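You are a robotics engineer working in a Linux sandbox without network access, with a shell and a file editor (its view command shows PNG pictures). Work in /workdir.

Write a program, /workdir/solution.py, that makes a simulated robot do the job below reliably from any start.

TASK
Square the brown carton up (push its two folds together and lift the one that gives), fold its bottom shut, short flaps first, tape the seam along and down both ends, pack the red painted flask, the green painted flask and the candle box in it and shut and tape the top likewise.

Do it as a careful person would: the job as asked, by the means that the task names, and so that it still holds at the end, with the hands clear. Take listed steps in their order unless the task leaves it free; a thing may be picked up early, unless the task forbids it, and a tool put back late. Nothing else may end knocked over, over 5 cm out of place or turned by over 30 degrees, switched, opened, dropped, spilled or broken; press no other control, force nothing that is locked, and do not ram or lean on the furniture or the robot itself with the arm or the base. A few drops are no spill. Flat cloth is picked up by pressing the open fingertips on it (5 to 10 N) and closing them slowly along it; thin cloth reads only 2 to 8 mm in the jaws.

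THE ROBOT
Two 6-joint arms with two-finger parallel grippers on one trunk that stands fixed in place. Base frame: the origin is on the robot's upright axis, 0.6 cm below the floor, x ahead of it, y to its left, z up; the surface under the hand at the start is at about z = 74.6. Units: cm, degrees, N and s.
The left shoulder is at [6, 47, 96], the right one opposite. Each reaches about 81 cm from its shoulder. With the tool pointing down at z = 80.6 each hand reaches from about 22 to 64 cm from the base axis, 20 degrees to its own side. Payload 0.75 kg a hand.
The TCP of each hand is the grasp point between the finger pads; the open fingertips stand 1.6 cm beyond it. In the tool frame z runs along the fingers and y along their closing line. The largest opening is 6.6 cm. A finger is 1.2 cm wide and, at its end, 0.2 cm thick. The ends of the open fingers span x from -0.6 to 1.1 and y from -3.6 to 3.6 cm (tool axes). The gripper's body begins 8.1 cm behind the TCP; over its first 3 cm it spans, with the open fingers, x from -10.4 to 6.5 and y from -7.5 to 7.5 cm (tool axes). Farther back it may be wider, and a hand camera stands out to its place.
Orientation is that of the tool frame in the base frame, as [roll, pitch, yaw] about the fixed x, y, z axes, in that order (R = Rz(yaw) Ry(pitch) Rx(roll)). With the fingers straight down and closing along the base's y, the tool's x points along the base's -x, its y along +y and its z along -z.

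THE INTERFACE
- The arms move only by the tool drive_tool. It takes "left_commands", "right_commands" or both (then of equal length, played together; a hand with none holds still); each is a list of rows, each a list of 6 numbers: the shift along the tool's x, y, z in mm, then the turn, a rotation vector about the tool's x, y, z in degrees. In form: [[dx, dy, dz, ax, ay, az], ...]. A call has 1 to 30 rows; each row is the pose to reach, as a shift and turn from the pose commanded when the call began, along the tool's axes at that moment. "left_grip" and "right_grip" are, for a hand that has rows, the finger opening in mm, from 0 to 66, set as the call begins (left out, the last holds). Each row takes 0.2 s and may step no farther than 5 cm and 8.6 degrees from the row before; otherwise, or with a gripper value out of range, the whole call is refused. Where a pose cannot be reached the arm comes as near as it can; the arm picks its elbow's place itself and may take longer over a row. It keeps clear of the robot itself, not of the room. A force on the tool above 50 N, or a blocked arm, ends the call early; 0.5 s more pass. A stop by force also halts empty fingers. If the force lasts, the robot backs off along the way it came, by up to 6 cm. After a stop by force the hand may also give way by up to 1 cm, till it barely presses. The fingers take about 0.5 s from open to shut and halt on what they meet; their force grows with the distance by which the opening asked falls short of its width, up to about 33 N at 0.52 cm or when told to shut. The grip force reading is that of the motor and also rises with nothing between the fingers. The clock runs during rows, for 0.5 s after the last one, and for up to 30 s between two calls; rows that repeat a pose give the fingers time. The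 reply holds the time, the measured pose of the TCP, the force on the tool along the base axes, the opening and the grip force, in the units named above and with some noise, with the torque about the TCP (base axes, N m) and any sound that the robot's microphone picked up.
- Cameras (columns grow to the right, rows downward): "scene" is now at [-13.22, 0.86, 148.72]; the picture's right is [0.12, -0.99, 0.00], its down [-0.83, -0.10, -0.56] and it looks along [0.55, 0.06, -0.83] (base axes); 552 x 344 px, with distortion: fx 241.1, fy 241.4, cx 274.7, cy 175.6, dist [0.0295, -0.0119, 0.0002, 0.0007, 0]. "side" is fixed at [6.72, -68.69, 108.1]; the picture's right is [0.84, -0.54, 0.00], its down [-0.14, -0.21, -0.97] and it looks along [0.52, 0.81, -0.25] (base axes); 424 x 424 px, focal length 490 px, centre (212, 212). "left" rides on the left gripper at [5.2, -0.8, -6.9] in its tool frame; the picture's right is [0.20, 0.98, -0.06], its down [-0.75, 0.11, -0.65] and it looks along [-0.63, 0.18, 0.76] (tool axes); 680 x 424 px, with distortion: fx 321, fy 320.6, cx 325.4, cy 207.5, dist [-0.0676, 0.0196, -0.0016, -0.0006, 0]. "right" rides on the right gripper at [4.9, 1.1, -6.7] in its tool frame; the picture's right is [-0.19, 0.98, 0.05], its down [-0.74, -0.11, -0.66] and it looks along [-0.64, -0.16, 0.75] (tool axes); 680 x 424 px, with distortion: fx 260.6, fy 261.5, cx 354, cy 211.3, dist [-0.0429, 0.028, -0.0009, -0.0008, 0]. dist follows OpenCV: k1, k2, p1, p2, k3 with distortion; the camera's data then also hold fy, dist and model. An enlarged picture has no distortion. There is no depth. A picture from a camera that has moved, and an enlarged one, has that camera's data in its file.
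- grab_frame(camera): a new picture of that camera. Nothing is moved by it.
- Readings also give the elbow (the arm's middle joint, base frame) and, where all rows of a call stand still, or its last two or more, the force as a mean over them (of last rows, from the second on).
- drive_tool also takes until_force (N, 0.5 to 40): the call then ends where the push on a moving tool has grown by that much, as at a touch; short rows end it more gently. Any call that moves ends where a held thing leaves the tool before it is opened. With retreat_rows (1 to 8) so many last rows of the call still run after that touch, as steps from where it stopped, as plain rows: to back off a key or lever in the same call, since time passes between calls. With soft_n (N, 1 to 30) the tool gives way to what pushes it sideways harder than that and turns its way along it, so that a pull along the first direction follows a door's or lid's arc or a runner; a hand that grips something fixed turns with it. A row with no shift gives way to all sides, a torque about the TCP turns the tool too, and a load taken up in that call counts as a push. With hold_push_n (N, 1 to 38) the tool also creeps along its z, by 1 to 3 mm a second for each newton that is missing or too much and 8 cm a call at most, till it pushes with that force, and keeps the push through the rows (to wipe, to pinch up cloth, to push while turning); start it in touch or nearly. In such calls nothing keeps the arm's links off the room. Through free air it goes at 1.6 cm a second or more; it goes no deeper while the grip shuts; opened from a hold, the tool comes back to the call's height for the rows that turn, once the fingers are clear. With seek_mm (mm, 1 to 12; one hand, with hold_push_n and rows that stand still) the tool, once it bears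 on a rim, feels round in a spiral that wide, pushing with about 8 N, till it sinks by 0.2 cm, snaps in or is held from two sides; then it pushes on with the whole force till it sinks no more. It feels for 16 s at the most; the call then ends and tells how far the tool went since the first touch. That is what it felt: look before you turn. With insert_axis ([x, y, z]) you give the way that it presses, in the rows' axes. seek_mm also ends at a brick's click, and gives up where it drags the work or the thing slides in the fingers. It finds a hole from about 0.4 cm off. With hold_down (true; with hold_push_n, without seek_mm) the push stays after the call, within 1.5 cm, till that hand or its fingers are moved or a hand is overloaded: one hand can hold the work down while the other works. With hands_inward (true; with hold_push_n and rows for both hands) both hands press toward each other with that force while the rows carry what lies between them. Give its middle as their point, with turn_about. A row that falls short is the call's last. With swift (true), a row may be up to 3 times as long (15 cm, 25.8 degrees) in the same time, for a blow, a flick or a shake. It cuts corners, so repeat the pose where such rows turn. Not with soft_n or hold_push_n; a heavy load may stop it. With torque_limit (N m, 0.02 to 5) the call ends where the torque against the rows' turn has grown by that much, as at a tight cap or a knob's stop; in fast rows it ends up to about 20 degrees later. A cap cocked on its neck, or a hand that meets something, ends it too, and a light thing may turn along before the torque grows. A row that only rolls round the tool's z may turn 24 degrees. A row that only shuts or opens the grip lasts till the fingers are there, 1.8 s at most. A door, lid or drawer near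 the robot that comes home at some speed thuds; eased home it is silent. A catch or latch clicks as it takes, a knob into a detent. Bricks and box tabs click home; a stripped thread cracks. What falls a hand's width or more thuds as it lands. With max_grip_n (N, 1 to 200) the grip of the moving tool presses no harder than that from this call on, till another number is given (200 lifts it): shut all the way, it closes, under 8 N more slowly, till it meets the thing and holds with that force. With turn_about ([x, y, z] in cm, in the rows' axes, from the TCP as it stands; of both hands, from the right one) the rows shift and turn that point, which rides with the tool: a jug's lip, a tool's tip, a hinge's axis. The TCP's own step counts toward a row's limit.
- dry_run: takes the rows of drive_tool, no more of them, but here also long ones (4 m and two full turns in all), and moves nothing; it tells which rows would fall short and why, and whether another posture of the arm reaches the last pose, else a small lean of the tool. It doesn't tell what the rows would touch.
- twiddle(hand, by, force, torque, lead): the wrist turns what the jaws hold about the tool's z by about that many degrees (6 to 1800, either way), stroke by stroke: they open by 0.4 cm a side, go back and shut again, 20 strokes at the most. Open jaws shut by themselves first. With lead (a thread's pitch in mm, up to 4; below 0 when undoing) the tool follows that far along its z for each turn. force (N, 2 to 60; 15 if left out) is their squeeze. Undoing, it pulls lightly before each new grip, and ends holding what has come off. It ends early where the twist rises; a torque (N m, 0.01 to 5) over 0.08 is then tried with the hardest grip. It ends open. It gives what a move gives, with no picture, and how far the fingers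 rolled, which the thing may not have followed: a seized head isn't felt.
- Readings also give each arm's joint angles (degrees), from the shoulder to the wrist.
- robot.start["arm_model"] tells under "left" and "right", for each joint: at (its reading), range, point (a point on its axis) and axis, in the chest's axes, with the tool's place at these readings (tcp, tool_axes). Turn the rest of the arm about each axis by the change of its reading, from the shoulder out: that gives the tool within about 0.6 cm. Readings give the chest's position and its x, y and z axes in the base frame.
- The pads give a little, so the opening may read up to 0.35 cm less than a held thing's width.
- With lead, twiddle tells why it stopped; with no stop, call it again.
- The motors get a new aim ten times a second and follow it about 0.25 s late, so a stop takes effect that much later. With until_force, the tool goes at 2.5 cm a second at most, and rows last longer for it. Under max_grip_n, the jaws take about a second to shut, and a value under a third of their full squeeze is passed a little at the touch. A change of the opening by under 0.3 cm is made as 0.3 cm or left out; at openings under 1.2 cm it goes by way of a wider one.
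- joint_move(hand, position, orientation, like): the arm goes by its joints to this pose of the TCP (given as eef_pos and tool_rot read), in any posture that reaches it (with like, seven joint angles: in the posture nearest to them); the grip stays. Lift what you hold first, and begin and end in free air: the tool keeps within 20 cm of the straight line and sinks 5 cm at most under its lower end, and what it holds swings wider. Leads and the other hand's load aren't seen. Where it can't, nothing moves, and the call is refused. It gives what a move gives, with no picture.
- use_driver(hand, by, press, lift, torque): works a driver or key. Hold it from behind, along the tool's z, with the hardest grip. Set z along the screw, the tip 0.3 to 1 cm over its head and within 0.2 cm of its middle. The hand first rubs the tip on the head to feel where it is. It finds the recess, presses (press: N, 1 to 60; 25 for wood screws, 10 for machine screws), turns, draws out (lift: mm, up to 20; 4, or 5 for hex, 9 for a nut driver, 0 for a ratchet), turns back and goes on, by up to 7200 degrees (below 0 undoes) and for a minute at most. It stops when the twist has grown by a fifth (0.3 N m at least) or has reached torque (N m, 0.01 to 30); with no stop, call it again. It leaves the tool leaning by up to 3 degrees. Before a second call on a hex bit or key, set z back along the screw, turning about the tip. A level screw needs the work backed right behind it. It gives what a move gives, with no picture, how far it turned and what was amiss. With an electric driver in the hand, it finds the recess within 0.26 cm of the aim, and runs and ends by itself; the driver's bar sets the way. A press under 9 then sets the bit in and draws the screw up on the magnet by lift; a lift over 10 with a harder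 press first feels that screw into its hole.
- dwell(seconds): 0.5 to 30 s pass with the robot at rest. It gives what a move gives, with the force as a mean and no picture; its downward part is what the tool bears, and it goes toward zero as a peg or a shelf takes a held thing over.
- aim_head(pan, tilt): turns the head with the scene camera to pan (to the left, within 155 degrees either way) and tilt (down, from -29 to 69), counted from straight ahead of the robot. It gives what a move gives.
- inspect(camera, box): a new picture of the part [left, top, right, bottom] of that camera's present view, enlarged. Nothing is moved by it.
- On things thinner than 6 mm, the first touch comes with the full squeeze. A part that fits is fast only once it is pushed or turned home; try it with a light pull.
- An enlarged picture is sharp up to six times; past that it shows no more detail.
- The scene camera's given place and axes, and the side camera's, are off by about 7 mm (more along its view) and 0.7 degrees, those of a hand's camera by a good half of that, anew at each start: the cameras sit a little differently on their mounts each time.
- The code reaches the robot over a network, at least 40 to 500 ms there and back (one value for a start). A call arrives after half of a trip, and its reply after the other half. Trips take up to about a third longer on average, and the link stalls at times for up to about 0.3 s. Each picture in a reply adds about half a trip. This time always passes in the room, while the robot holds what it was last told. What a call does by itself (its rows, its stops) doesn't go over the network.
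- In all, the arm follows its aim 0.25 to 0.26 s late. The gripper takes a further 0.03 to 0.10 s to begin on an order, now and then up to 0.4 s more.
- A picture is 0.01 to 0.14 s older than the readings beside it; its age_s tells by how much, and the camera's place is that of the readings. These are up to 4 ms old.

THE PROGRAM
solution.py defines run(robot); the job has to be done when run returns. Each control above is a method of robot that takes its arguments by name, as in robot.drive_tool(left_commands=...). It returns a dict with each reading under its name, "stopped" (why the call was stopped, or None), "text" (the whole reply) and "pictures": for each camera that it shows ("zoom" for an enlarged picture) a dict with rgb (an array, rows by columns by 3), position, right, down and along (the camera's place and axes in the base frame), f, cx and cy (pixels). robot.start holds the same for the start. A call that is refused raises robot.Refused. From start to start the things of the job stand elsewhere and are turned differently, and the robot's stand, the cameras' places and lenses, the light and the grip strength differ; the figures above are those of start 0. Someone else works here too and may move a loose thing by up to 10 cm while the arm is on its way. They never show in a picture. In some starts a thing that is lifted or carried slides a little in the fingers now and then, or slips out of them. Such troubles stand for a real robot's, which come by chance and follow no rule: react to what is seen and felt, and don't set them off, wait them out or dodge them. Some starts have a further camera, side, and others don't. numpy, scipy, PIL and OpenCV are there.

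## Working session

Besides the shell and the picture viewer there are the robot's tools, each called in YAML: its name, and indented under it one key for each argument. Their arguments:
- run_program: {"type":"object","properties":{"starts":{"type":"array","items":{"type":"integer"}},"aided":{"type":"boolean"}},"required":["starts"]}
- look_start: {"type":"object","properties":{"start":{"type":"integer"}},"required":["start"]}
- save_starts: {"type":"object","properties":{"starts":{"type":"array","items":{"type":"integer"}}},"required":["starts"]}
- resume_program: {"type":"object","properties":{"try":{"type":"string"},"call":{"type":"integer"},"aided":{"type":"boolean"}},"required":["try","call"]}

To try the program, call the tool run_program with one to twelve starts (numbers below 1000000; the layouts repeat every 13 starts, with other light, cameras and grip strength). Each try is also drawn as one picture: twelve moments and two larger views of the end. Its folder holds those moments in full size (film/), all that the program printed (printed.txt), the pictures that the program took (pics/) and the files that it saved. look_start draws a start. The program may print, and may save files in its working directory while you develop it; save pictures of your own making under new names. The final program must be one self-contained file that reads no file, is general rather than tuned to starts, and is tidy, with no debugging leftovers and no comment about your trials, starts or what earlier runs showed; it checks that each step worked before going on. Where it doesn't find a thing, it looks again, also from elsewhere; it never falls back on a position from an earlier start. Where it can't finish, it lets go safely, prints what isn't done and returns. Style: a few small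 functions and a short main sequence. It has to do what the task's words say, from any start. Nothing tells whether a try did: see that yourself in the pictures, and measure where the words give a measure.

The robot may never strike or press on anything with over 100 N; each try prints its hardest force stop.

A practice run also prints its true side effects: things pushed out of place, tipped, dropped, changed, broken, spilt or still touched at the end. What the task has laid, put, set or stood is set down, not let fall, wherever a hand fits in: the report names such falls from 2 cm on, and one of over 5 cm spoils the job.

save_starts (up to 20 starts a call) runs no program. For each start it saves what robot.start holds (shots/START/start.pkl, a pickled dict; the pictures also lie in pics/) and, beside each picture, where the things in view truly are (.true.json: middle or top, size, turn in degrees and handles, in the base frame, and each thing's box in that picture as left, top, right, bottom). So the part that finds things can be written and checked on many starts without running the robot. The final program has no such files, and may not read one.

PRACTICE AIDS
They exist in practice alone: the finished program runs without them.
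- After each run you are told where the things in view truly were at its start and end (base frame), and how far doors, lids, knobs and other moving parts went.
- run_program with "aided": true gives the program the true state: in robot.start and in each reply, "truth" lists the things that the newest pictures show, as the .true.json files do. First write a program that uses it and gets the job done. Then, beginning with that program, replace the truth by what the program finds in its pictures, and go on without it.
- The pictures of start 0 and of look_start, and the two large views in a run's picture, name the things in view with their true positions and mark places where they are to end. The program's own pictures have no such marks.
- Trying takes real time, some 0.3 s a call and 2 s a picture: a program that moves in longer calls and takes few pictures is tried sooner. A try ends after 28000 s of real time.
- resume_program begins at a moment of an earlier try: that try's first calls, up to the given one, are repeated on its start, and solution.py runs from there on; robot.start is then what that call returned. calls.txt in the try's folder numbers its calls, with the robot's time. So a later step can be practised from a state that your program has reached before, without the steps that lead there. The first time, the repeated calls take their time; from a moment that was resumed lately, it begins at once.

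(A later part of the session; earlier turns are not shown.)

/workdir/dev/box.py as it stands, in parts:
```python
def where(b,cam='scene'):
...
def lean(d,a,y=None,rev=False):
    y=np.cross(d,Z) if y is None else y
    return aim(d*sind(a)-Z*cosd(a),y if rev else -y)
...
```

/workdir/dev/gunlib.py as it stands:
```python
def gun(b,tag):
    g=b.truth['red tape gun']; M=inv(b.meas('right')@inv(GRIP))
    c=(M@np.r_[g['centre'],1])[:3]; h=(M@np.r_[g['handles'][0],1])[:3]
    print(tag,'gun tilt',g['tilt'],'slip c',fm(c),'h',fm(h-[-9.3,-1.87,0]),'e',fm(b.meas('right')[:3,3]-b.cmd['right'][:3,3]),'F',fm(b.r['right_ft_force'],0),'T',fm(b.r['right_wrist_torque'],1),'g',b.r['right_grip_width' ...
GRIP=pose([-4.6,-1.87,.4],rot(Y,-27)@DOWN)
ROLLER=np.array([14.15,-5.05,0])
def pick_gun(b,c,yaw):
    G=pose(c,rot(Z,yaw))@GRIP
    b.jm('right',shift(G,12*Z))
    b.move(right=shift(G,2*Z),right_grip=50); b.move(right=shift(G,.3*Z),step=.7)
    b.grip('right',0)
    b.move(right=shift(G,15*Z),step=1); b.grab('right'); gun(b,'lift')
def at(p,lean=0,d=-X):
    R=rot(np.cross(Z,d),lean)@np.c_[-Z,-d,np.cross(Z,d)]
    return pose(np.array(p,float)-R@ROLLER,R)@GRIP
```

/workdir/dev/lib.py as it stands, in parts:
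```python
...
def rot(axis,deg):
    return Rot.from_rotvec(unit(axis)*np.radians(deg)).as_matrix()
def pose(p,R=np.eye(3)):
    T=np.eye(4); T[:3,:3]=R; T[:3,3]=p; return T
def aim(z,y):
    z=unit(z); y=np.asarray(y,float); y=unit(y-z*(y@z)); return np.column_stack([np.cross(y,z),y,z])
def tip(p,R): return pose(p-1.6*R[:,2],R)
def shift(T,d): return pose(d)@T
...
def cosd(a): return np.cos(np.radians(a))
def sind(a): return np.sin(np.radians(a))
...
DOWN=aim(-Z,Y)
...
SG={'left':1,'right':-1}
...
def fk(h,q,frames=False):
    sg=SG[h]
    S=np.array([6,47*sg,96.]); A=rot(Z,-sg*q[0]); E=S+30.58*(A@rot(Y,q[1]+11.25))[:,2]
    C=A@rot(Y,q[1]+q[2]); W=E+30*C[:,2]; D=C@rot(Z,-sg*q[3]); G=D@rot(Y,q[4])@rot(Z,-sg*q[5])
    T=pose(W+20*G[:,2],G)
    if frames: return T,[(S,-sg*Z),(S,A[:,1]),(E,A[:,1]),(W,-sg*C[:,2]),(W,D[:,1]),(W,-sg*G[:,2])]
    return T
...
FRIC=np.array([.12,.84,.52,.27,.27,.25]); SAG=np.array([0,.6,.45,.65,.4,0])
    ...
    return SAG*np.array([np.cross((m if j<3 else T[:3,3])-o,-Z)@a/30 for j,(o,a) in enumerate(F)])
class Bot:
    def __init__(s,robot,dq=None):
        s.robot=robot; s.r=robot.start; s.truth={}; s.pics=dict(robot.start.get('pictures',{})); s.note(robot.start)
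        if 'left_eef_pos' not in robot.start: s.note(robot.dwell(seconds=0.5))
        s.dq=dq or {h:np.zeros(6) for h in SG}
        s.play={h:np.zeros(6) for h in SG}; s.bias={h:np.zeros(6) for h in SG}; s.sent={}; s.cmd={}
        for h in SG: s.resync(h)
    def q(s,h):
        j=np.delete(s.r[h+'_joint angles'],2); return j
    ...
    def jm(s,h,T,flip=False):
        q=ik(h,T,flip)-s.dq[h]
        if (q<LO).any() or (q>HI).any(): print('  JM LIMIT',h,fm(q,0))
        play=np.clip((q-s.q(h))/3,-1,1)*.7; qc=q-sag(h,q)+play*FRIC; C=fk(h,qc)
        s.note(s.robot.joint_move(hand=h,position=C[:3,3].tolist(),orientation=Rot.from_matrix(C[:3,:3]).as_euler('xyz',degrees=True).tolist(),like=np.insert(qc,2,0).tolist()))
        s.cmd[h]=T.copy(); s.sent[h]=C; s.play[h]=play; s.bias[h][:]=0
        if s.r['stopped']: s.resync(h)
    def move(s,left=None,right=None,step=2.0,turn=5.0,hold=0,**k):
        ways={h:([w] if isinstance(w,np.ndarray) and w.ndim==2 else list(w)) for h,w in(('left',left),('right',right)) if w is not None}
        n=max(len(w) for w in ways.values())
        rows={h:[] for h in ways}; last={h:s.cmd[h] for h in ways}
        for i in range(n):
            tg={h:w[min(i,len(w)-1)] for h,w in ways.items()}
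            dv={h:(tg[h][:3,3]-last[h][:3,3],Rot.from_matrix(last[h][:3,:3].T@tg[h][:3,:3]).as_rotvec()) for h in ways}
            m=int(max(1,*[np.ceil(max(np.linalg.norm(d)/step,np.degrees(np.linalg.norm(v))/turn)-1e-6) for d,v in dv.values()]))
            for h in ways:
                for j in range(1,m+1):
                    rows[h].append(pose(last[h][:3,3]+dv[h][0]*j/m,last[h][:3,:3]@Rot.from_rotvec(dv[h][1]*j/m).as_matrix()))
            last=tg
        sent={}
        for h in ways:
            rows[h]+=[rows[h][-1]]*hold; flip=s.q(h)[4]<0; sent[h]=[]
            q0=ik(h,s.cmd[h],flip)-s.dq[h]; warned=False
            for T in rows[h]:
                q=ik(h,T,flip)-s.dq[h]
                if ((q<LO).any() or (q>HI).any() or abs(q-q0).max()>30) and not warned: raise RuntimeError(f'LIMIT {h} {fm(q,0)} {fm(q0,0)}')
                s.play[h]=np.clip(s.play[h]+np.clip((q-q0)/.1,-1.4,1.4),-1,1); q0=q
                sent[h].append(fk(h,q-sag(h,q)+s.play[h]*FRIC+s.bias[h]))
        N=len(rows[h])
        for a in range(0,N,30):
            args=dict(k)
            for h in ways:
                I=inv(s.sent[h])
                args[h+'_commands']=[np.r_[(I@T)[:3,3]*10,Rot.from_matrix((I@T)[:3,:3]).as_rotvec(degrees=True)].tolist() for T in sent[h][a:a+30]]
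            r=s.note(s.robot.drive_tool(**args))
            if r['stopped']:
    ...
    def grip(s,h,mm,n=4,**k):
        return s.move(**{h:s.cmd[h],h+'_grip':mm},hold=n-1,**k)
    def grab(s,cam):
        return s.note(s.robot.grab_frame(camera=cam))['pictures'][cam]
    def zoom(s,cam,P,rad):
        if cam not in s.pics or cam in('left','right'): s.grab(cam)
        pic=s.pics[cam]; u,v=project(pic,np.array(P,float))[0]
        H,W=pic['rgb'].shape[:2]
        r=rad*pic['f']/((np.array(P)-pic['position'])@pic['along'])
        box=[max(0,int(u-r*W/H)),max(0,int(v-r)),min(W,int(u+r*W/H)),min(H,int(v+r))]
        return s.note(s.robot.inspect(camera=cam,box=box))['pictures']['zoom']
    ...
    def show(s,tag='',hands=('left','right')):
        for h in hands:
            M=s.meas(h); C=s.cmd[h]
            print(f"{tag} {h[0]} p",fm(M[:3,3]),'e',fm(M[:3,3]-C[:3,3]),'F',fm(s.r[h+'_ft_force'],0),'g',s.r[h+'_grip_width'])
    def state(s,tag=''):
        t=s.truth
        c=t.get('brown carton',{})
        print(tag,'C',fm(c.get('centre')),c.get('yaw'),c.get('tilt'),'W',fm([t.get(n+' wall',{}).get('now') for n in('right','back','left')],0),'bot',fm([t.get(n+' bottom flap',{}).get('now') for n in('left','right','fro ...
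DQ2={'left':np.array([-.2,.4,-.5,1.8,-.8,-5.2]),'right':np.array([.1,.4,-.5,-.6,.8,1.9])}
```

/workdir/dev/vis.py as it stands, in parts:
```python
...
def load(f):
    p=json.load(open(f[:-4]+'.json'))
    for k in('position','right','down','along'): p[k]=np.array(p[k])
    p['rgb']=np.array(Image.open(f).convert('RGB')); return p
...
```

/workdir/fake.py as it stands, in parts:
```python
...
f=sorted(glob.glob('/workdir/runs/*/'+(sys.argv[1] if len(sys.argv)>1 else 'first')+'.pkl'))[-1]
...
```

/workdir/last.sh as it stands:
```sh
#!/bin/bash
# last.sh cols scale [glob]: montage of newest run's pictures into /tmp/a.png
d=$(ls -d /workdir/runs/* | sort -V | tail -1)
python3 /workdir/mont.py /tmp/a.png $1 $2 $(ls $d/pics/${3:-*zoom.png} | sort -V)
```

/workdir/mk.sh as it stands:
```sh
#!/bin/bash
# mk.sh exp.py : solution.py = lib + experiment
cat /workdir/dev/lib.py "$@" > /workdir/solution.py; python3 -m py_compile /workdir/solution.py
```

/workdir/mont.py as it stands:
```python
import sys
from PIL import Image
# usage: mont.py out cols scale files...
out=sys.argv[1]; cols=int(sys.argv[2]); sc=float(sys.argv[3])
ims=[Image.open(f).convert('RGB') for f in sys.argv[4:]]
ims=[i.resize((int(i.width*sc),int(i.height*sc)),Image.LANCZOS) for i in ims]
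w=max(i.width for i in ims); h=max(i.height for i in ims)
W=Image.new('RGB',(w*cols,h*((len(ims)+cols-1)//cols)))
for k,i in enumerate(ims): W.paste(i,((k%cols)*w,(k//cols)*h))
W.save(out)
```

```bash
cd /workdir && python3 - <<'EOF'
s=open('dev/lib.py').read()
s=s.replace("class Bot:","""STIFF=np.array([130,400,400,120,120,15.])
def give(h,q,F,at=None):
    T,fr=fk(h,q,True); p=T[:3,3] if at is None else (T@np.r_[at,1])[:3]
    return np.array([np.cross(p-o,F)@a for o,a in fr])/STIFF
class Bot:""")
s=s.replace("s.sent={}; s.cmd={}\n","s.sent={}; s.cmd={}; s.F={h:np.zeros(3) for h in SG}; s.at={h:None for h in SG}; s.load={h:0 for h in SG}\n")
s=s.replace("def move(s,left=None,right=None,step=2.0,turn=5.0,hold=0,**k):","def move(s,left=None,right=None,step=2.0,turn=5.0,hold=0,push={},**k):")
s=s.replace("rows={h:[] for h in ways}; last","Fs={h:[] for h in ways}; rows={h:[] for h in ways}; last")
s=s.replace("""                for j in range(1,m+1):
""","""                f=np.atleast_2d(push.get(h,np.zeros(3))); f=f[min(i,len(f)-1)]; Fs[h]+=list(np.linspace(s.F[h],f,m+1)[1:]); s.F[h]=f
                for j in range(1,m+1):
""")
s=s.replace("            for T in rows[h]:\n","            for T,f in zip(rows[h],Fs[h]+Fs[h][-1:]*hold):\n")
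s=s.replace("s.play[h]*FRIC+s.bias[h]))","s.play[h]*FRIC+s.bias[h]+give(h,q,f,s.at[h])+give(h,q,s.load[h]*Z,[-4,1.9,2])))")
s=s.replace("s.play[h]=play; s.bias[h][:]=0","s.play[h]=play; s.bias[h][:]=0; s.F[h]=np.zeros(3)")
open('dev/lib.py','w').write(s)
EOF
cat > dev/e7.py <<'EOF'
def run(robot):
    b=Bot(robot,DQ2); table=74.9
    C,th=where(b); c=C[:3,3]; u=C[:3,0]; e=C[:3,:3]@[cosd(th),0,sind(th)]; n=C[:3,2]
    def look(tag,pic=1):
        if pic: b.show(tag); b.zoom('side',c+5*Z,20)
        b.grab('scene'); b.state(tag)
    def rad(o,a): return Z*cosd(a)-o*sind(a)
    def nrm(o,a): return o*cosd(a)+Z*sind(a)
    def on(s,a,r,gap=0): return c+s*e*7.68+4.55*Z+r*rad(s*n,a)+gap*nrm(s*n,a)
    RA=aim(-Z,u); PA=c+3.3*e+4.2*Z
    b.move(right=shift(b.cmd['right'],6*Z),left=shift(b.cmd['left'],6*Z+4*Y))
    b.jm('right',tip(PA+5*Z+u,rot(e,15)@RA)); b.grip('right',66)
    b.move(right=[tip(PA+3*Z,rot(e,8)@RA),tip(PA,rot(e,5)@RA)],step=.7); look('hold',0)
    def B(a,back=0): return pose(on(-1,a,5.8)-(6.5+back)*u,aim(u*sind(60)-rad(-n,a)*cosd(60),-nrm(-n,a)))
    b.jm('left',B(0,8)); b.move(left=B(0,6),left_grip=35); b.move(left=B(0),step=1); b.grip('left',0)
    for A in((15,30),(45,62)):
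        b.move(left=[B(a) for a in A],push={'left':[-4*nrm(-n,a)-4*rad(-n,a) for a in A]},step=.7); look(A[-1])
    b.move(right=tip(PA+10*Z+3*u,rot(e,20)@RA)); look('out',0)
    RR=lean(-u,50,rev=True)
    b.jm('right',tip(on(1,0,11,2.5),RR)); b.move(right=tip(on(1,0,6,2),RR),right_grip=0)
    for A in((0,15,30,45),(60,75,90)):
        b.move(right=[tip(on(1,a,6-a/60,.5),RR) for a in A],push={'right':[-min(7,a/3)*nrm(n,a) for a in A]},step=.7); look(A[-1])
    b.move(left=B(40),step=.7); b.grip('left',20); b.move(left=B(40,8)); look('free')
EOF
./mk.sh dev/box.py dev/e7.py; python3 fake.py
```

```text
ok []
```

resume_program:
  try: "025_start2"
  call: 76
  aided: true

```text
start 2: the program ran to its end; ended at 170 s after 32 calls; force stops 0; side effects: carton back bottom is still touched; carton front bottom is still touched; picture: runs/029_start2/film.png
truly, at the start (base frame, cm): brown carton middle [45.2, -2.1, 75.1], turned -90.0 degrees; red painted flask middle [49.3, 22.9, 77.1], turned 73.0 degrees; brown carton inside top [41.2, -2.1, 82.8], turned -90.0 degrees; green painted flask middle [41.1, 27.8, 77.1], turned -84.0 degrees; candle box middle [57.5, 23.0, 77.0], turned -122.0 degrees; order tray middle [49.0, 24.3, 75.8], turned -99.0 degrees; brown carton back bottom flap middle [36.7, -17.1, 76.0], turned to 0.0 degrees (shut 90.0, open 0.0); brown carton front bottom flap middle [36.8, -2.1, 75.1], turned to 0.0 degrees (shut 90.0, open 0.0); brown carton left bottom flap middle [37.2, 0.4, 75.8], turned to 0.0 degrees (shut 90.0, open 0.0); brown carton right bottom flap middle [37.1, -19.6, 75.4], turned to -0.0 degrees (shut 90.0, open 0.0); brown carton back wall middle [45.1, -17.1, 76.0], turned to 178.0 degrees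 (shut 90.0, open 0.0); brown carton left wall middle [45.2, 0.4, 75.8], turned to 2.0 degrees (shut 90.0, open 0.0); brown carton back top flap middle [53.5, -17.2, 76.0], turned to 0.0 degrees (shut 90.0, open 0.0); brown carton left top flap middle [53.2, 0.3, 75.8], turned to 0.0 degrees (shut 90.0, open 0.0); brown carton front top flap middle [53.6, -2.2, 75.1], turned to 0.0 degrees (shut 90.0, open 0.0); checked cloth middle [71.2, 49.9, 77.0], its own corners [[78.0, 49.3, 78.0], [76.5, 41.9, 75.1], [77.1, 43.8, 77.8], [67.5, 60.9, 75.0]], 22% lying open
truly, at the end (base frame, cm): brown carton middle [33.7, -5.7, 87.1], turned -89.0 degrees; red painted flask middle [49.3, 22.9, 77.1], turned 73.0 degrees; brown carton inside top [41.4, -5.6, 91.0], turned -89.0 degrees; green painted flask middle [41.1, 27.8, 77.1], turned -84.0 degrees; candle box middle [57.5, 23.0, 77.0], turned -122.0 degrees; brown carton back bottom flap middle [45.2, -6.0, 91.9], turned to 85.6 degrees (shut 90.0, open 0.0); brown carton back wall middle [49.1, -6.0, 87.1], turned to 91.9 degrees (shut 90.0, open 0.0); brown carton right bottom flap middle [41.6, -12.2, 91.3], turned to 89.5 degrees (shut 90.0, open 0.0); brown carton left bottom flap middle [41.2, 0.5, 91.3], turned to 89.3 degrees (shut 90.0, open 0.0); brown carton front bottom flap middle [36.5, -5.6, 94.2], turned to 47.4 degrees (shut 90.0, open 0.0); brown carton left wall middle [41.3, 4.4, 87.1], turned to 88.1 degrees (shut 90.0, open 0.0); brown carton right wall middle [41.5, -16.0, 87.1], turned to 88.1 degrees (shut 90.0, open 0.0); brown carton back top flap middle [49.0, -6.0, 78.7], turned to 0.4 degrees (shut 90.0, open 0.0); brown carton right top flap middle [41.5, -16.0, 79.1], turned to 0.0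 degrees (shut 90.0, open 0.0); brown carton left top flap middle [41.3, 4.4, 79.1], turned to 0.0 degrees (shut 90.0, open 0.0); brown carton front top flap middle [34.1, -5.7, 78.7], turned to 5.3 degrees (shut 90.0, open 0.0)
truly, parts that move: brown carton back bottom flap turns from 90 (shut) to 0 (open) degrees: 0 at the start, -1.4 to 85.6 on the way, 85.6 at the end; brown carton front bottom flap turns from 90 (shut) to 0 (open) degrees: 0 at the start, -1.5 to 62.7 on the way, 47.4 at the end; brown carton left bottom flap turns from 90 (shut) to 0 (open) degrees: 0 at the start, 0 to 89.3 on the way, 89.3 at the end; brown carton right bottom flap turns from 90 (shut) to 0 (open) degrees: -0 at the start, -0 to 93.7 on the way, 89.5 at the end; brown carton back wall turns from 90 (shut) to 0 (open) degrees: 178 at the start, 90.2 to 178 on the way, 91.9 at the end; brown carton left wall turns from 90 (shut) to 0 (open) degrees: 2 at the start, 2 to 89.8 on the way, 88.1 at the end; brown carton back top flap turns from 90 (shut) to 0 (open) degrees: 0 at the start, -0.3 to 2.1 on the way, 0.4 at the end; brown carton left top flap turns from 90 (shut) to 0 (open) degrees: 0 at the start, 0 to 0 on the way, 0 at the end
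hold C 35.1,-5.6,87.1 -88.0 90 W 87,93,87 bot 88,93,-1,-1 top 0,0,1,0
30 l p 37.9,0.7,96.5 e 0.3,0.0,-0.2 F -6,5,7 g 0.25
30 r p 46.1,-6.2,92.8 e 0.1,-0.1,-0.1 F -1,-1,3 g 6.55
30 C 35.1,-5.7,87.1 -88.0 90 W 88,92,88 bot 89,94,28,-1 top 0,0,1,1
62 l p 40.1,0.8,94.2 e 0.3,0.1,-0.2 F -3,3,7 g 0.25
62 r p 46.0,-6.1,92.8 e 0.1,-0.1,-0.1 F -3,-2,2 g 6.55
62 C 35.0,-5.7,87.1 -87.0 90 W 88,92,88 bot 89,94,61,-1 top 0,0,2,-0
out C 34.7,-5.7,87.1 -88.0 90 W 88,92,88 bot 89,86,61,-1 top 0,0,3,-0
45 l p 39.0,0.3,94.0 e -0.8,-0.5,-0.3 F -3,2,6 g 0.25
45 r p 46.5,-7.2,96.4 e -0.5,0.1,-0.3 F 10,2,4 g 0.0
45 C 33.5,-6.1,87.0 -90.0 90 W 90,90,90 bot 88,88,63,40 top 0,0,8,-0
90 l p 39.0,0.3,94.0 e -0.8,-0.5,-0.3 F -3,2,6 g 0.25
90 r p 46.4,-7.1,94.9 e 0.5,0.3,1.8 F 2,-1,22 g 0.0
90 C 33.6,-6.1,87.0 -90.0 90 W 90,90,90 bot 88,88,63,54 top 0,0,8,-0
  TXT left hand out of reach, approached as far as the arm can: row 1 (row 1: the arm can't take that pose from this posture; short by 0.0 cm and 3.0 degrees)
free l p 38.0,8.7,96.1 e -0.1,0.0,0.0 F 7,-4,-3 g 2.02
free r p 46.1,-7.2,93.2 e 0.2,0.1,0.0 F 4,2,12 g 0.0
free C 33.7,-5.7,87.1 -89.0 90 W 88,92,88 bot 89,90,47,86 top 0,0,5,0
```

```bash
cd /workdir && ./last.sh 5 .8
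```

```text
(no output)
```

View /tmp/a.png

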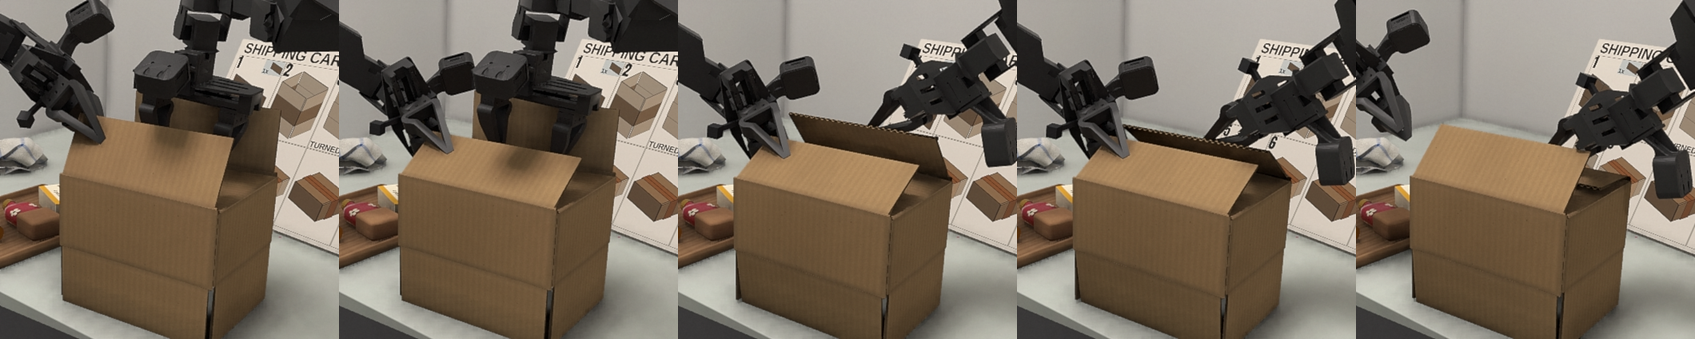

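```bash
cd /workdir && cp dev/e7.py dev/e7_long.py
cat > dev/e7.py <<'EOF'
def run(robot):
    b=Bot(robot,DQ2); table=74.9
    b.move(right=shift(b.cmd['right'],7*Z+2*X)); b.jm('right',tip(np.array([40,-30,100]),DOWN))
    C,th=where(b); c=C[:3,3]; u=C[:3,0]; n=C[:3,2]; b.state('free')
    def look(tag,pic=1):
        if pic: b.show(tag); b.zoom('side',c+5*Z,20)
        b.grab('scene'); b.state(tag)
    R=lean(u,55); p=c+4.75*Z-6.5*u
    b.jm('left',tip(p+9*Z,R)); b.move(left=tip(p+6*Z,R),left_grip=66)
    b.move(left=tip(p+.5*Z,R),push={'left':-14*Z},step=.6); look('held')
    g=b.truth['red tape gun']; pick_gun(b,np.array(g['centre']),g['yaw'])
EOF
./mk.sh dev/box.py dev/gunlib.py dev/e7.py; python3 fake.py; tail -1 runs/029_start2/calls.txt
```

```text
[]
[] KeyError('red tape gun')
108 170.1 s grab_frame
```

```bash
cd /workdir; cat dev/lib.py; echo ------; cat dev/box.py; echo -----; cat dev/gunlib.py; echo -----; cat dev/e7.py
```

```text
import numpy as np, json, cv2
from scipy.spatial.transform import Rotation as Rot

def unit(v):
    v=np.asarray(v,float); return v/np.linalg.norm(v)
def rot(axis,deg):
    return Rot.from_rotvec(unit(axis)*np.radians(deg)).as_matrix()
def pose(p,R=np.eye(3)):
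    T=np.eye(4); T[:3,:3]=R; T[:3,3]=p; return T
def aim(z,y):
    z=unit(z); y=np.asarray(y,float); y=unit(y-z*(y@z)); return np.column_stack([np.cross(y,z),y,z])
def tip(p,R): return pose(p-1.6*R[:,2],R)
def shift(T,d): return pose(d)@T
def about(p,axis,deg): R=rot(axis,deg); return pose(p-R@p,R)
def cosd(a): return np.cos(np.radians(a))
def sind(a): return np.sin(np.radians(a))
inv=np.linalg.inv
X,Y,Z=np.eye(3)
DOWN=aim(-Z,Y)
def project(pic,P):
    P=np.atleast_2d(P)-pic['position']
    z=P@pic['along']; x=P@pic['right']/z; y=P@pic['down']/z
    k1,k2,p1,p2,k3=pic.get('dist',[0]*5)
    r=x*x+y*y; k=1+k1*r+k2*r*r+k3*r**3
    return np.c_[pic['cx']+pic['f']*(x*k+2*p1*x*y+p2*(r+2*x*x)),pic['cy']+pic.get('fy',pic['f'])*(y*k+p1*(r+2*y*y)+2*p2*x*y)]
np.set_printoptions(precision=2,suppress=True,linewidth=200)
def fm(v,n=1): return ','.join('-' if x is None else f'{x:.{n}f}' for x in v) if v is not None else 'None'
SG={'left':1,'right':-1}
LO=np.array([-175,-104,22,-175,-105,-175.]); HI=np.array([175,70,178,175,126,175.])
def fk(h,q,frames=False):
    sg=SG[h]
    S=np.array([6,47*sg,96.]); A=rot(Z,-sg*q[0]); E=S+30.58*(A@rot(Y,q[1]+11.25))[:,2]
    C=A@rot(Y,q[1]+q[2]); W=E+30*C[:,2]; D=C@rot(Z,-sg*q[3]); G=D@rot(Y,q[4])@rot(Z,-sg*q[5])
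    T=pose(W+20*G[:,2],G)
    if frames: return T,[(S,-sg*Z),(S,A[:,1]),(E,A[:,1]),(W,-sg*C[:,2]),(W,D[:,1]),(W,-sg*G[:,2])]
    return T
def ik(h,T,flip=False):
    sg=SG[h]
    w=T[:3,3]-20.0*T[:3,2]-np.array([6,47*sg,96.])
    az=np.degrees(np.arctan2(w[1],w[0])); r=np.hypot(w[0],w[1]); d=min(np.linalg.norm(w),60.57)
    a,c=30.58,30.0
    up=np.degrees(np.arctan2(r,w[2])-np.arccos((a*a+d*d-c*c)/(2*a*d)))
    el=180-np.degrees(np.arccos((a*a+c*c-d*d)/(2*a*c)))
    M=(rot(Z,az)@rot(Y,up+el)).T@T[:3,:3]
    q5,q6,q7=np.degrees([np.arctan2(M[1,2],M[0,2]),np.arccos(np.clip(M[2,2],-1,1)),np.arctan2(M[2,1],-M[2,0])])
    if flip: q5,q6,q7=(q5+360)%360-180,-q6,(q7+360)%360-180
    return np.array([-az*sg,up-11.25,el+11.25,-sg*q5,q6,-sg*q7])
FRIC=np.array([.12,.84,.52,.27,.27,.25]); SAG=np.array([0,.6,.45,.65,.4,0])
def sag(h,q):
    T,F=fk(h,q,True); m=(T[:3,3]+F[3][0])/2
    return SAG*np.array([np.cross((m if j<3 else T[:3,3])-o,-Z)@a/30 for j,(o,a) in enumerate(F)])
STIFF=np.array([130,400,400,120,120,15.])
def give(h,q,F,at=None):
    T,fr=fk(h,q,True); p=T[:3,3] if at is None else (T@np.r_[at,1])[:3]
    return np.array([np.cross(p-o,F)@a for o,a in fr])/STIFF
class Bot:
    def __init__(s,robot,dq=None):
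        s.robot=robot; s.r=robot.start; s.truth={}; s.pics=dict(robot.start.get('pictures',{})); s.note(robot.start)
        if 'left_eef_pos' not in robot.start: s.note(robot.dwell(seconds=0.5))
        s.dq=dq or {h:np.zeros(6) for h in SG}
        s.play={h:np.zeros(6) for h in SG}; s.bias={h:np.zeros(6) for h in SG}; s.sent={}; s.cmd={}; s.F={h:np.zeros(3) for h in SG}; s.at={h:None for h in SG}; s.load={h:0 for h in SG}
        for h in SG: s.resync(h)
    def q(s,h):
        j=np.delete(s.r[h+'_joint angles'],2); return j
    def resync(s,h):
        q=s.q(h); s.cmd[h]=s.meas(h); s.sent[h]=fk(h,q-sag(h,q)+s.bias[h]); s.play[h][:]=0
    def note(s,r):
        if 'left_eef_pos' in r: s.r=r
        for t in r.get('truth') or []: s.truth[t['name'].replace('brown carton ','')]=t
        s.pics.update(r.get('pictures',{}))
        if r.get('stopped'): print('  STOPPED',r['stopped'])
        for l in r['text'].split('\n'):
            if not l.startswith(('time_s','left_','right_','chest','head pan','left joints','right joints')) and 'of its own' not in l and l.strip() not in('','taken'): print('  TXT',l[:200])
        return r
    def meas(s,h): return fk(h,s.q(h)+s.dq[h])
    def jm(s,h,T,flip=False):
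        q=ik(h,T,flip)-s.dq[h]
        if (q<LO).any() or (q>HI).any(): print('  JM LIMIT',h,fm(q,0))
        play=np.clip((q-s.q(h))/3,-1,1)*.7; qc=q-sag(h,q)+play*FRIC; C=fk(h,qc)
        s.note(s.robot.joint_move(hand=h,position=C[:3,3].tolist(),orientation=Rot.from_matrix(C[:3,:3]).as_euler('xyz',degrees=True).tolist(),like=np.insert(qc,2,0).tolist()))
        s.cmd[h]=T.copy(); s.sent[h]=C; s.play[h]=play; s.bias[h][:]=0; s.F[h]=np.zeros(3)
        if s.r['stopped']: s.resync(h)
    def move(s,left=None,right=None,step=2.0,turn=5.0,hold=0,push={},**k):
        ways={h:([w] if isinstance(w,np.ndarray) and w.ndim==2 else list(w)) for h,w in(('left',left),('right',right)) if w is not None}
        n=max(len(w) for w in ways.values())
        Fs={h:[] for h in ways}; rows={h:[] for h in ways}; last={h:s.cmd[h] for h in ways}
        for i in range(n):
            tg={h:w[min(i,len(w)-1)] for h,w in ways.items()}
            dv={h:(tg[h][:3,3]-last[h][:3,3],Rot.from_matrix(last[h][:3,:3].T@tg[h][:3,:3]).as_rotvec()) for h in ways}
            m=int(max(1,*[np.ceil(max(np.linalg.norm(d)/step,np.degrees(np.linalg.norm(v))/turn)-1e-6) for d,v in dv.values()]))
            for h in ways:
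                f=np.atleast_2d(push.get(h,np.zeros(3))); f=f[min(i,len(f)-1)]; Fs[h]+=list(np.linspace(s.F[h],f,m+1)[1:]); s.F[h]=f
                for j in range(1,m+1):
                    rows[h].append(pose(last[h][:3,3]+dv[h][0]*j/m,last[h][:3,:3]@Rot.from_rotvec(dv[h][1]*j/m).as_matrix()))
            last=tg
        sent={}
        for h in ways:
            rows[h]+=[rows[h][-1]]*hold; flip=s.q(h)[4]<0; sent[h]=[]
            q0=ik(h,s.cmd[h],flip)-s.dq[h]; warned=False
            for T,f in zip(rows[h],Fs[h]+Fs[h][-1:]*hold):
                q=ik(h,T,flip)-s.dq[h]
                if ((q<LO).any() or (q>HI).any() or abs(q-q0).max()>30) and not warned: raise RuntimeError(f'LIMIT {h} {fm(q,0)} {fm(q0,0)}')
                s.play[h]=np.clip(s.play[h]+np.clip((q-q0)/.1,-1.4,1.4),-1,1); q0=q
                sent[h].append(fk(h,q-sag(h,q)+s.play[h]*FRIC+s.bias[h]+give(h,q,f,s.at[h])+give(h,q,s.load[h]*Z,[-4,1.9,2])))
        N=len(rows[h])
        for a in range(0,N,30):
            args=dict(k)
            for h in ways:
                I=inv(s.sent[h])
                args[h+'_commands']=[np.r_[(I@T)[:3,3]*10,Rot.from_matrix((I@T)[:3,:3]).as_rotvec(degrees=True)].tolist() for T in sent[h][a:a+30]]
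            r=s.note(s.robot.drive_tool(**args))
            if r['stopped']:
                for h in ways: s.resync(h)
                return r
            for h in ways:
                s.cmd[h]=rows[h][a:a+30][-1]; s.sent[h]=sent[h][a:a+30][-1]
                open('klog.txt','a').write(json.dumps([h,ik(h,s.sent[h]).tolist(),s.q(h).tolist(),list(r[h+'_ft_force']),list(r[h+'_wrist_torque'])])+'\n')
        return r
    def settle(s,*hands,n=2):
        for i in range(n):
            for h in hands:
                e=ik(h,s.cmd[h],s.q(h)[4]<0)-s.dq[h]-s.q(h); s.bias[h]+=np.clip(e,-1.5,1.5)
            s.move(**{h:s.cmd[h] for h in hands})
    def grip(s,h,mm,n=4,**k):
        return s.move(**{h:s.cmd[h],h+'_grip':mm},hold=n-1,**k)
    def grab(s,cam):
        return s.note(s.robot.grab_frame(camera=cam))['pictures'][cam]
    def zoom(s,cam,P,rad):
        if cam not in s.pics or cam in('left','right'): s.grab(cam)
        pic=s.pics[cam]; u,v=project(pic,np.array(P,float))[0]
        H,W=pic['rgb'].shape[:2]
        r=rad*pic['f']/((np.array(P)-pic['position'])@pic['along'])
        box=[max(0,int(u-r*W/H)),max(0,int(v-r)),min(W,int(u+r*W/H)),min(H,int(v+r))]
        return s.note(s.robot.inspect(camera=cam,box=box))['pictures']['zoom']
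    def head(s,pan,tilt):
        s.note(s.robot.aim_head(pan=pan,tilt=tilt)); s.grab('scene')
    def show(s,tag='',hands=('left','right')):
        for h in hands:
            M=s.meas(h); C=s.cmd[h]
            print(f"{tag} {h[0]} p",fm(M[:3,3]),'e',fm(M[:3,3]-C[:3,3]),'F',fm(s.r[h+'_ft_force'],0),'g',s.r[h+'_grip_width'])
    def state(s,tag=''):
        t=s.truth
        c=t.get('brown carton',{})
        print(tag,'C',fm(c.get('centre')),c.get('yaw'),c.get('tilt'),'W',fm([t.get(n+' wall',{}).get('now') for n in('right','back','left')],0),'bot',fm([t.get(n+' bottom flap',{}).get('now') for n in('left','right','front','back')],0),'top',fm([t.get(n+' top flap',{}).get('now') for n in('left','right','front','back')],0))
DQ2={'left':np.array([-.2,.4,-.5,1.8,-.8,-5.2]),'right':np.array([.1,.4,-.5,-.6,.8,1.9])}
------
def where(b,cam='scene'):
    b.truth={}; b.grab(cam); t=b.truth
    import pickle,os
    for f in('first.pkl','last.pkl')[os.path.exists('first.pkl'):]: pickle.dump(dict(b.r,truth=list(t.values()),pictures=b.pics),open(f,'wb'))
    th=[t[n]['now'] if n!='back wall' else 180-t[n]['now'] for n in('left wall','right wall','back wall') if n in t]; th=th[0] if th else 90
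    e=np.array([cosd(th),0,sind(th)]); r=10*X+.18*np.array([sind(th),0,-cosd(th)])
    W={'front':-7.5*e-.18*Z,'back':7.5*e+.18*Z,'right':r,'left':-r}; A=[];B=[]
    if 'brown carton' in t: A.append(W['front']); B.append(t['brown carton']['centre'])
    for n,w in W.items():
        if n+' wall' in t: A.append(w); B.append(t[n+' wall']['centre'])
        for m,s in(('top',1),('bottom',-1)):
            if f'{n} {m} flap' in t: A.append(w+s*Y*(4.2 if n in('left','right') else 4.55)); B.append(t[f'{n} {m} flap']['pivot'])
    A=np.array(A); B=np.array(B); R=Rot.align_vectors(B-B.mean(0),A-A.mean(0))[0].as_matrix()
    return pose(B.mean(0)-R@A.mean(0),R),th
def lean(d,a,y=None,rev=False):
    y=np.cross(d,Z) if y is None else y
    return aim(d*sind(a)-Z*cosd(a),y if rev else -y)
def quarter(b,c,s,half,dest,s2,sign,table,t=48,sq=-.2):
    def hands(c,s,a,gap):
        T=about(c,s,a*sign)
        return {h:T@tip(c+sg*s*(half+gap),lean(-sg*s,t,rev=True)) for h,sg in SG.items()}
    def go(L,**k): b.move(**{h:[x[h] for x in L] for h in SG},**k)
    def look(tag): b.show(tag); b.zoom('side',dest,22); b.state(tag)
    for h,T in hands(c+10*Z,s,-45,6).items(): b.jm(h,T)
    go([hands(c,s,-45,3)],left_grip=66,right_grip=66)
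    go([hands(c,s,-45,sq)],step=.7); look('sq')
    up=np.r_[c[:2],table+16]; up2=np.r_[dest[:2],table+16]
    go([hands(up,s,-45,sq)],step=1); look('up')
    for K in np.linspace(0,1,19)[1:].reshape(3,6):
        go([hands(up+(up2-up)*k,unit(s+(s2-s)*k),-45+90*k,sq) for k in K],step=1.2,turn=6); look("k")
    go([hands(dest,s2,45,sq)],step=.7); look('down')
    go([hands(dest,s2,45,4),hands(dest+10*Z,s2,45,7)],step=1)
def margin(b,h,L):
    Q=np.array([ik(h,T)-b.dq[h] for T in L])
    m=min((Q-LO).min(),(HI-Q).min(),Q[:,4].min()-10)
    return m if len(Q)<2 or abs(np.diff(Q,axis=0)).max()<100 else -99
-----
def gun(b,tag):
    g=b.truth['red tape gun']; M=inv(b.meas('right')@inv(GRIP))
    c=(M@np.r_[g['centre'],1])[:3]; h=(M@np.r_[g['handles'][0],1])[:3]
    print(tag,'gun tilt',g['tilt'],'slip c',fm(c),'h',fm(h-[-9.3,-1.87,0]),'e',fm(b.meas('right')[:3,3]-b.cmd['right'][:3,3]),'F',fm(b.r['right_ft_force'],0),'T',fm(b.r['right_wrist_torque'],1),'g',b.r['right_grip_width'])
GRIP=pose([-4.6,-1.87,.4],rot(Y,-27)@DOWN)
ROLLER=np.array([14.15,-5.05,0])
def pick_gun(b,c,yaw):
    G=pose(c,rot(Z,yaw))@GRIP
    b.jm('right',shift(G,12*Z))
    b.move(right=shift(G,2*Z),right_grip=50); b.move(right=shift(G,.3*Z),step=.7)
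    b.grip('right',0)
    b.move(right=shift(G,15*Z),step=1); b.grab('right'); gun(b,'lift')
def at(p,lean=0,d=-X):
    R=rot(np.cross(Z,d),lean)@np.c_[-Z,-d,np.cross(Z,d)]
    return pose(np.array(p,float)-R@ROLLER,R)@GRIP
-----
def run(robot):
    b=Bot(robot,DQ2); table=74.9
    b.move(right=shift(b.cmd['right'],7*Z+2*X)); b.jm('right',tip(np.array([40,-30,100]),DOWN))
    C,th=where(b); c=C[:3,3]; u=C[:3,0]; n=C[:3,2]; b.state('free')
    def look(tag,pic=1):
        if pic: b.show(tag); b.zoom('side',c+5*Z,20)
        b.grab('scene'); b.state(tag)
    R=lean(u,55); p=c+4.75*Z-6.5*u
    b.jm('left',tip(p+9*Z,R)); b.move(left=tip(p+6*Z,R),left_grip=66)
    b.move(left=tip(p+.5*Z,R),push={'left':-14*Z},step=.6); look('held')
    g=b.truth['red tape gun']; pick_gun(b,np.array(g['centre']),g['yaw'])
```

```bash
cd /workdir; cat fake.py; cat mk.sh last.sh; ls runs
```

```text
import sys,pickle,copy,runpy,os,glob
sys.path.insert(0,'/workdir/dev')
from lib import *
class Fake:
    class Refused(Exception): pass
    def __init__(s,f):
        s.r=pickle.load(open(f,'rb')); s.r['text']=''; s.r['stopped']=None; s.start=s.r
        s.T={h:fk(h,np.delete(s.r[h+'_joint angles'],2)) for h in SG}
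        for k in('zoom','left','right','side'): s.r['pictures'].setdefault(k,s.r['pictures']['scene'])
    def out(s):
        r=dict(s.r)
        for h in SG: q=ik(h,s.T[h]); r[h+'_joint angles']=np.insert(q+sag(h,q),2,0)
        return r
    def drive_tool(s,**k):
        for h in SG:
            if h+'_commands' in k: d=np.array(k[h+'_commands'][-1]); s.T[h]=s.T[h]@pose(d[:3]/10,Rot.from_rotvec(d[3:],degrees=True).as_matrix())
        return s.out()
    def joint_move(s,hand,position,orientation,like=None):
        s.T[hand]=pose(position,Rot.from_euler('xyz',orientation,degrees=True).as_matrix()); return s.out()
    def __getattr__(s,n): return lambda **k:s.out()
f=sorted(glob.glob('/workdir/runs/*/'+(sys.argv[1] if len(sys.argv)>1 else 'first')+'.pkl'))[-1]
os.chdir('/tmp'); import io,contextlib
o=io.StringIO()
try:
    with contextlib.redirect_stdout(o): runpy.run_path('/workdir/solution.py')['run'](Fake(f))
    print('ok',[l for l in o.getvalue().split('\n') if 'LIMIT' in l or l.startswith('#')])
except Exception as e:
    import traceback; print([l for l in o.getvalue().split('\n') if 'LIMIT' in l or l.startswith('#')]); print([t.line[:110] for t in traceback.extract_tb(e.__traceback__)[1:-1]],repr(e))
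#!/bin/bash
# mk.sh exp.py : solution.py = lib + experiment
cat /workdir/dev/lib.py "$@" > /workdir/solution.py; python3 -m py_compile /workdir/solution.py
#!/bin/bash
# last.sh cols scale [glob]: montage of newest run's pictures into /tmp/a.png
d=$(ls -d /workdir/runs/* | sort -V | tail -1)
python3 /workdir/mont.py /tmp/a.png $1 $2 $(ls $d/pics/${3:-*zoom.png} | sort -V)
002_start5
003_start5
004_start2
005_start2
006_start18
006_start2
006_start36
007_start2
008_start2
009_start2
010_start2
011_start2
012_start2
013_start2
014_start2
015_start2
016_start2
017_start2
018_start2
019_start2
020_start2
021_start2
022_start2
023_start2
024_start2
025_start2
026_start2
027_start2
028_start2
029_start2
```

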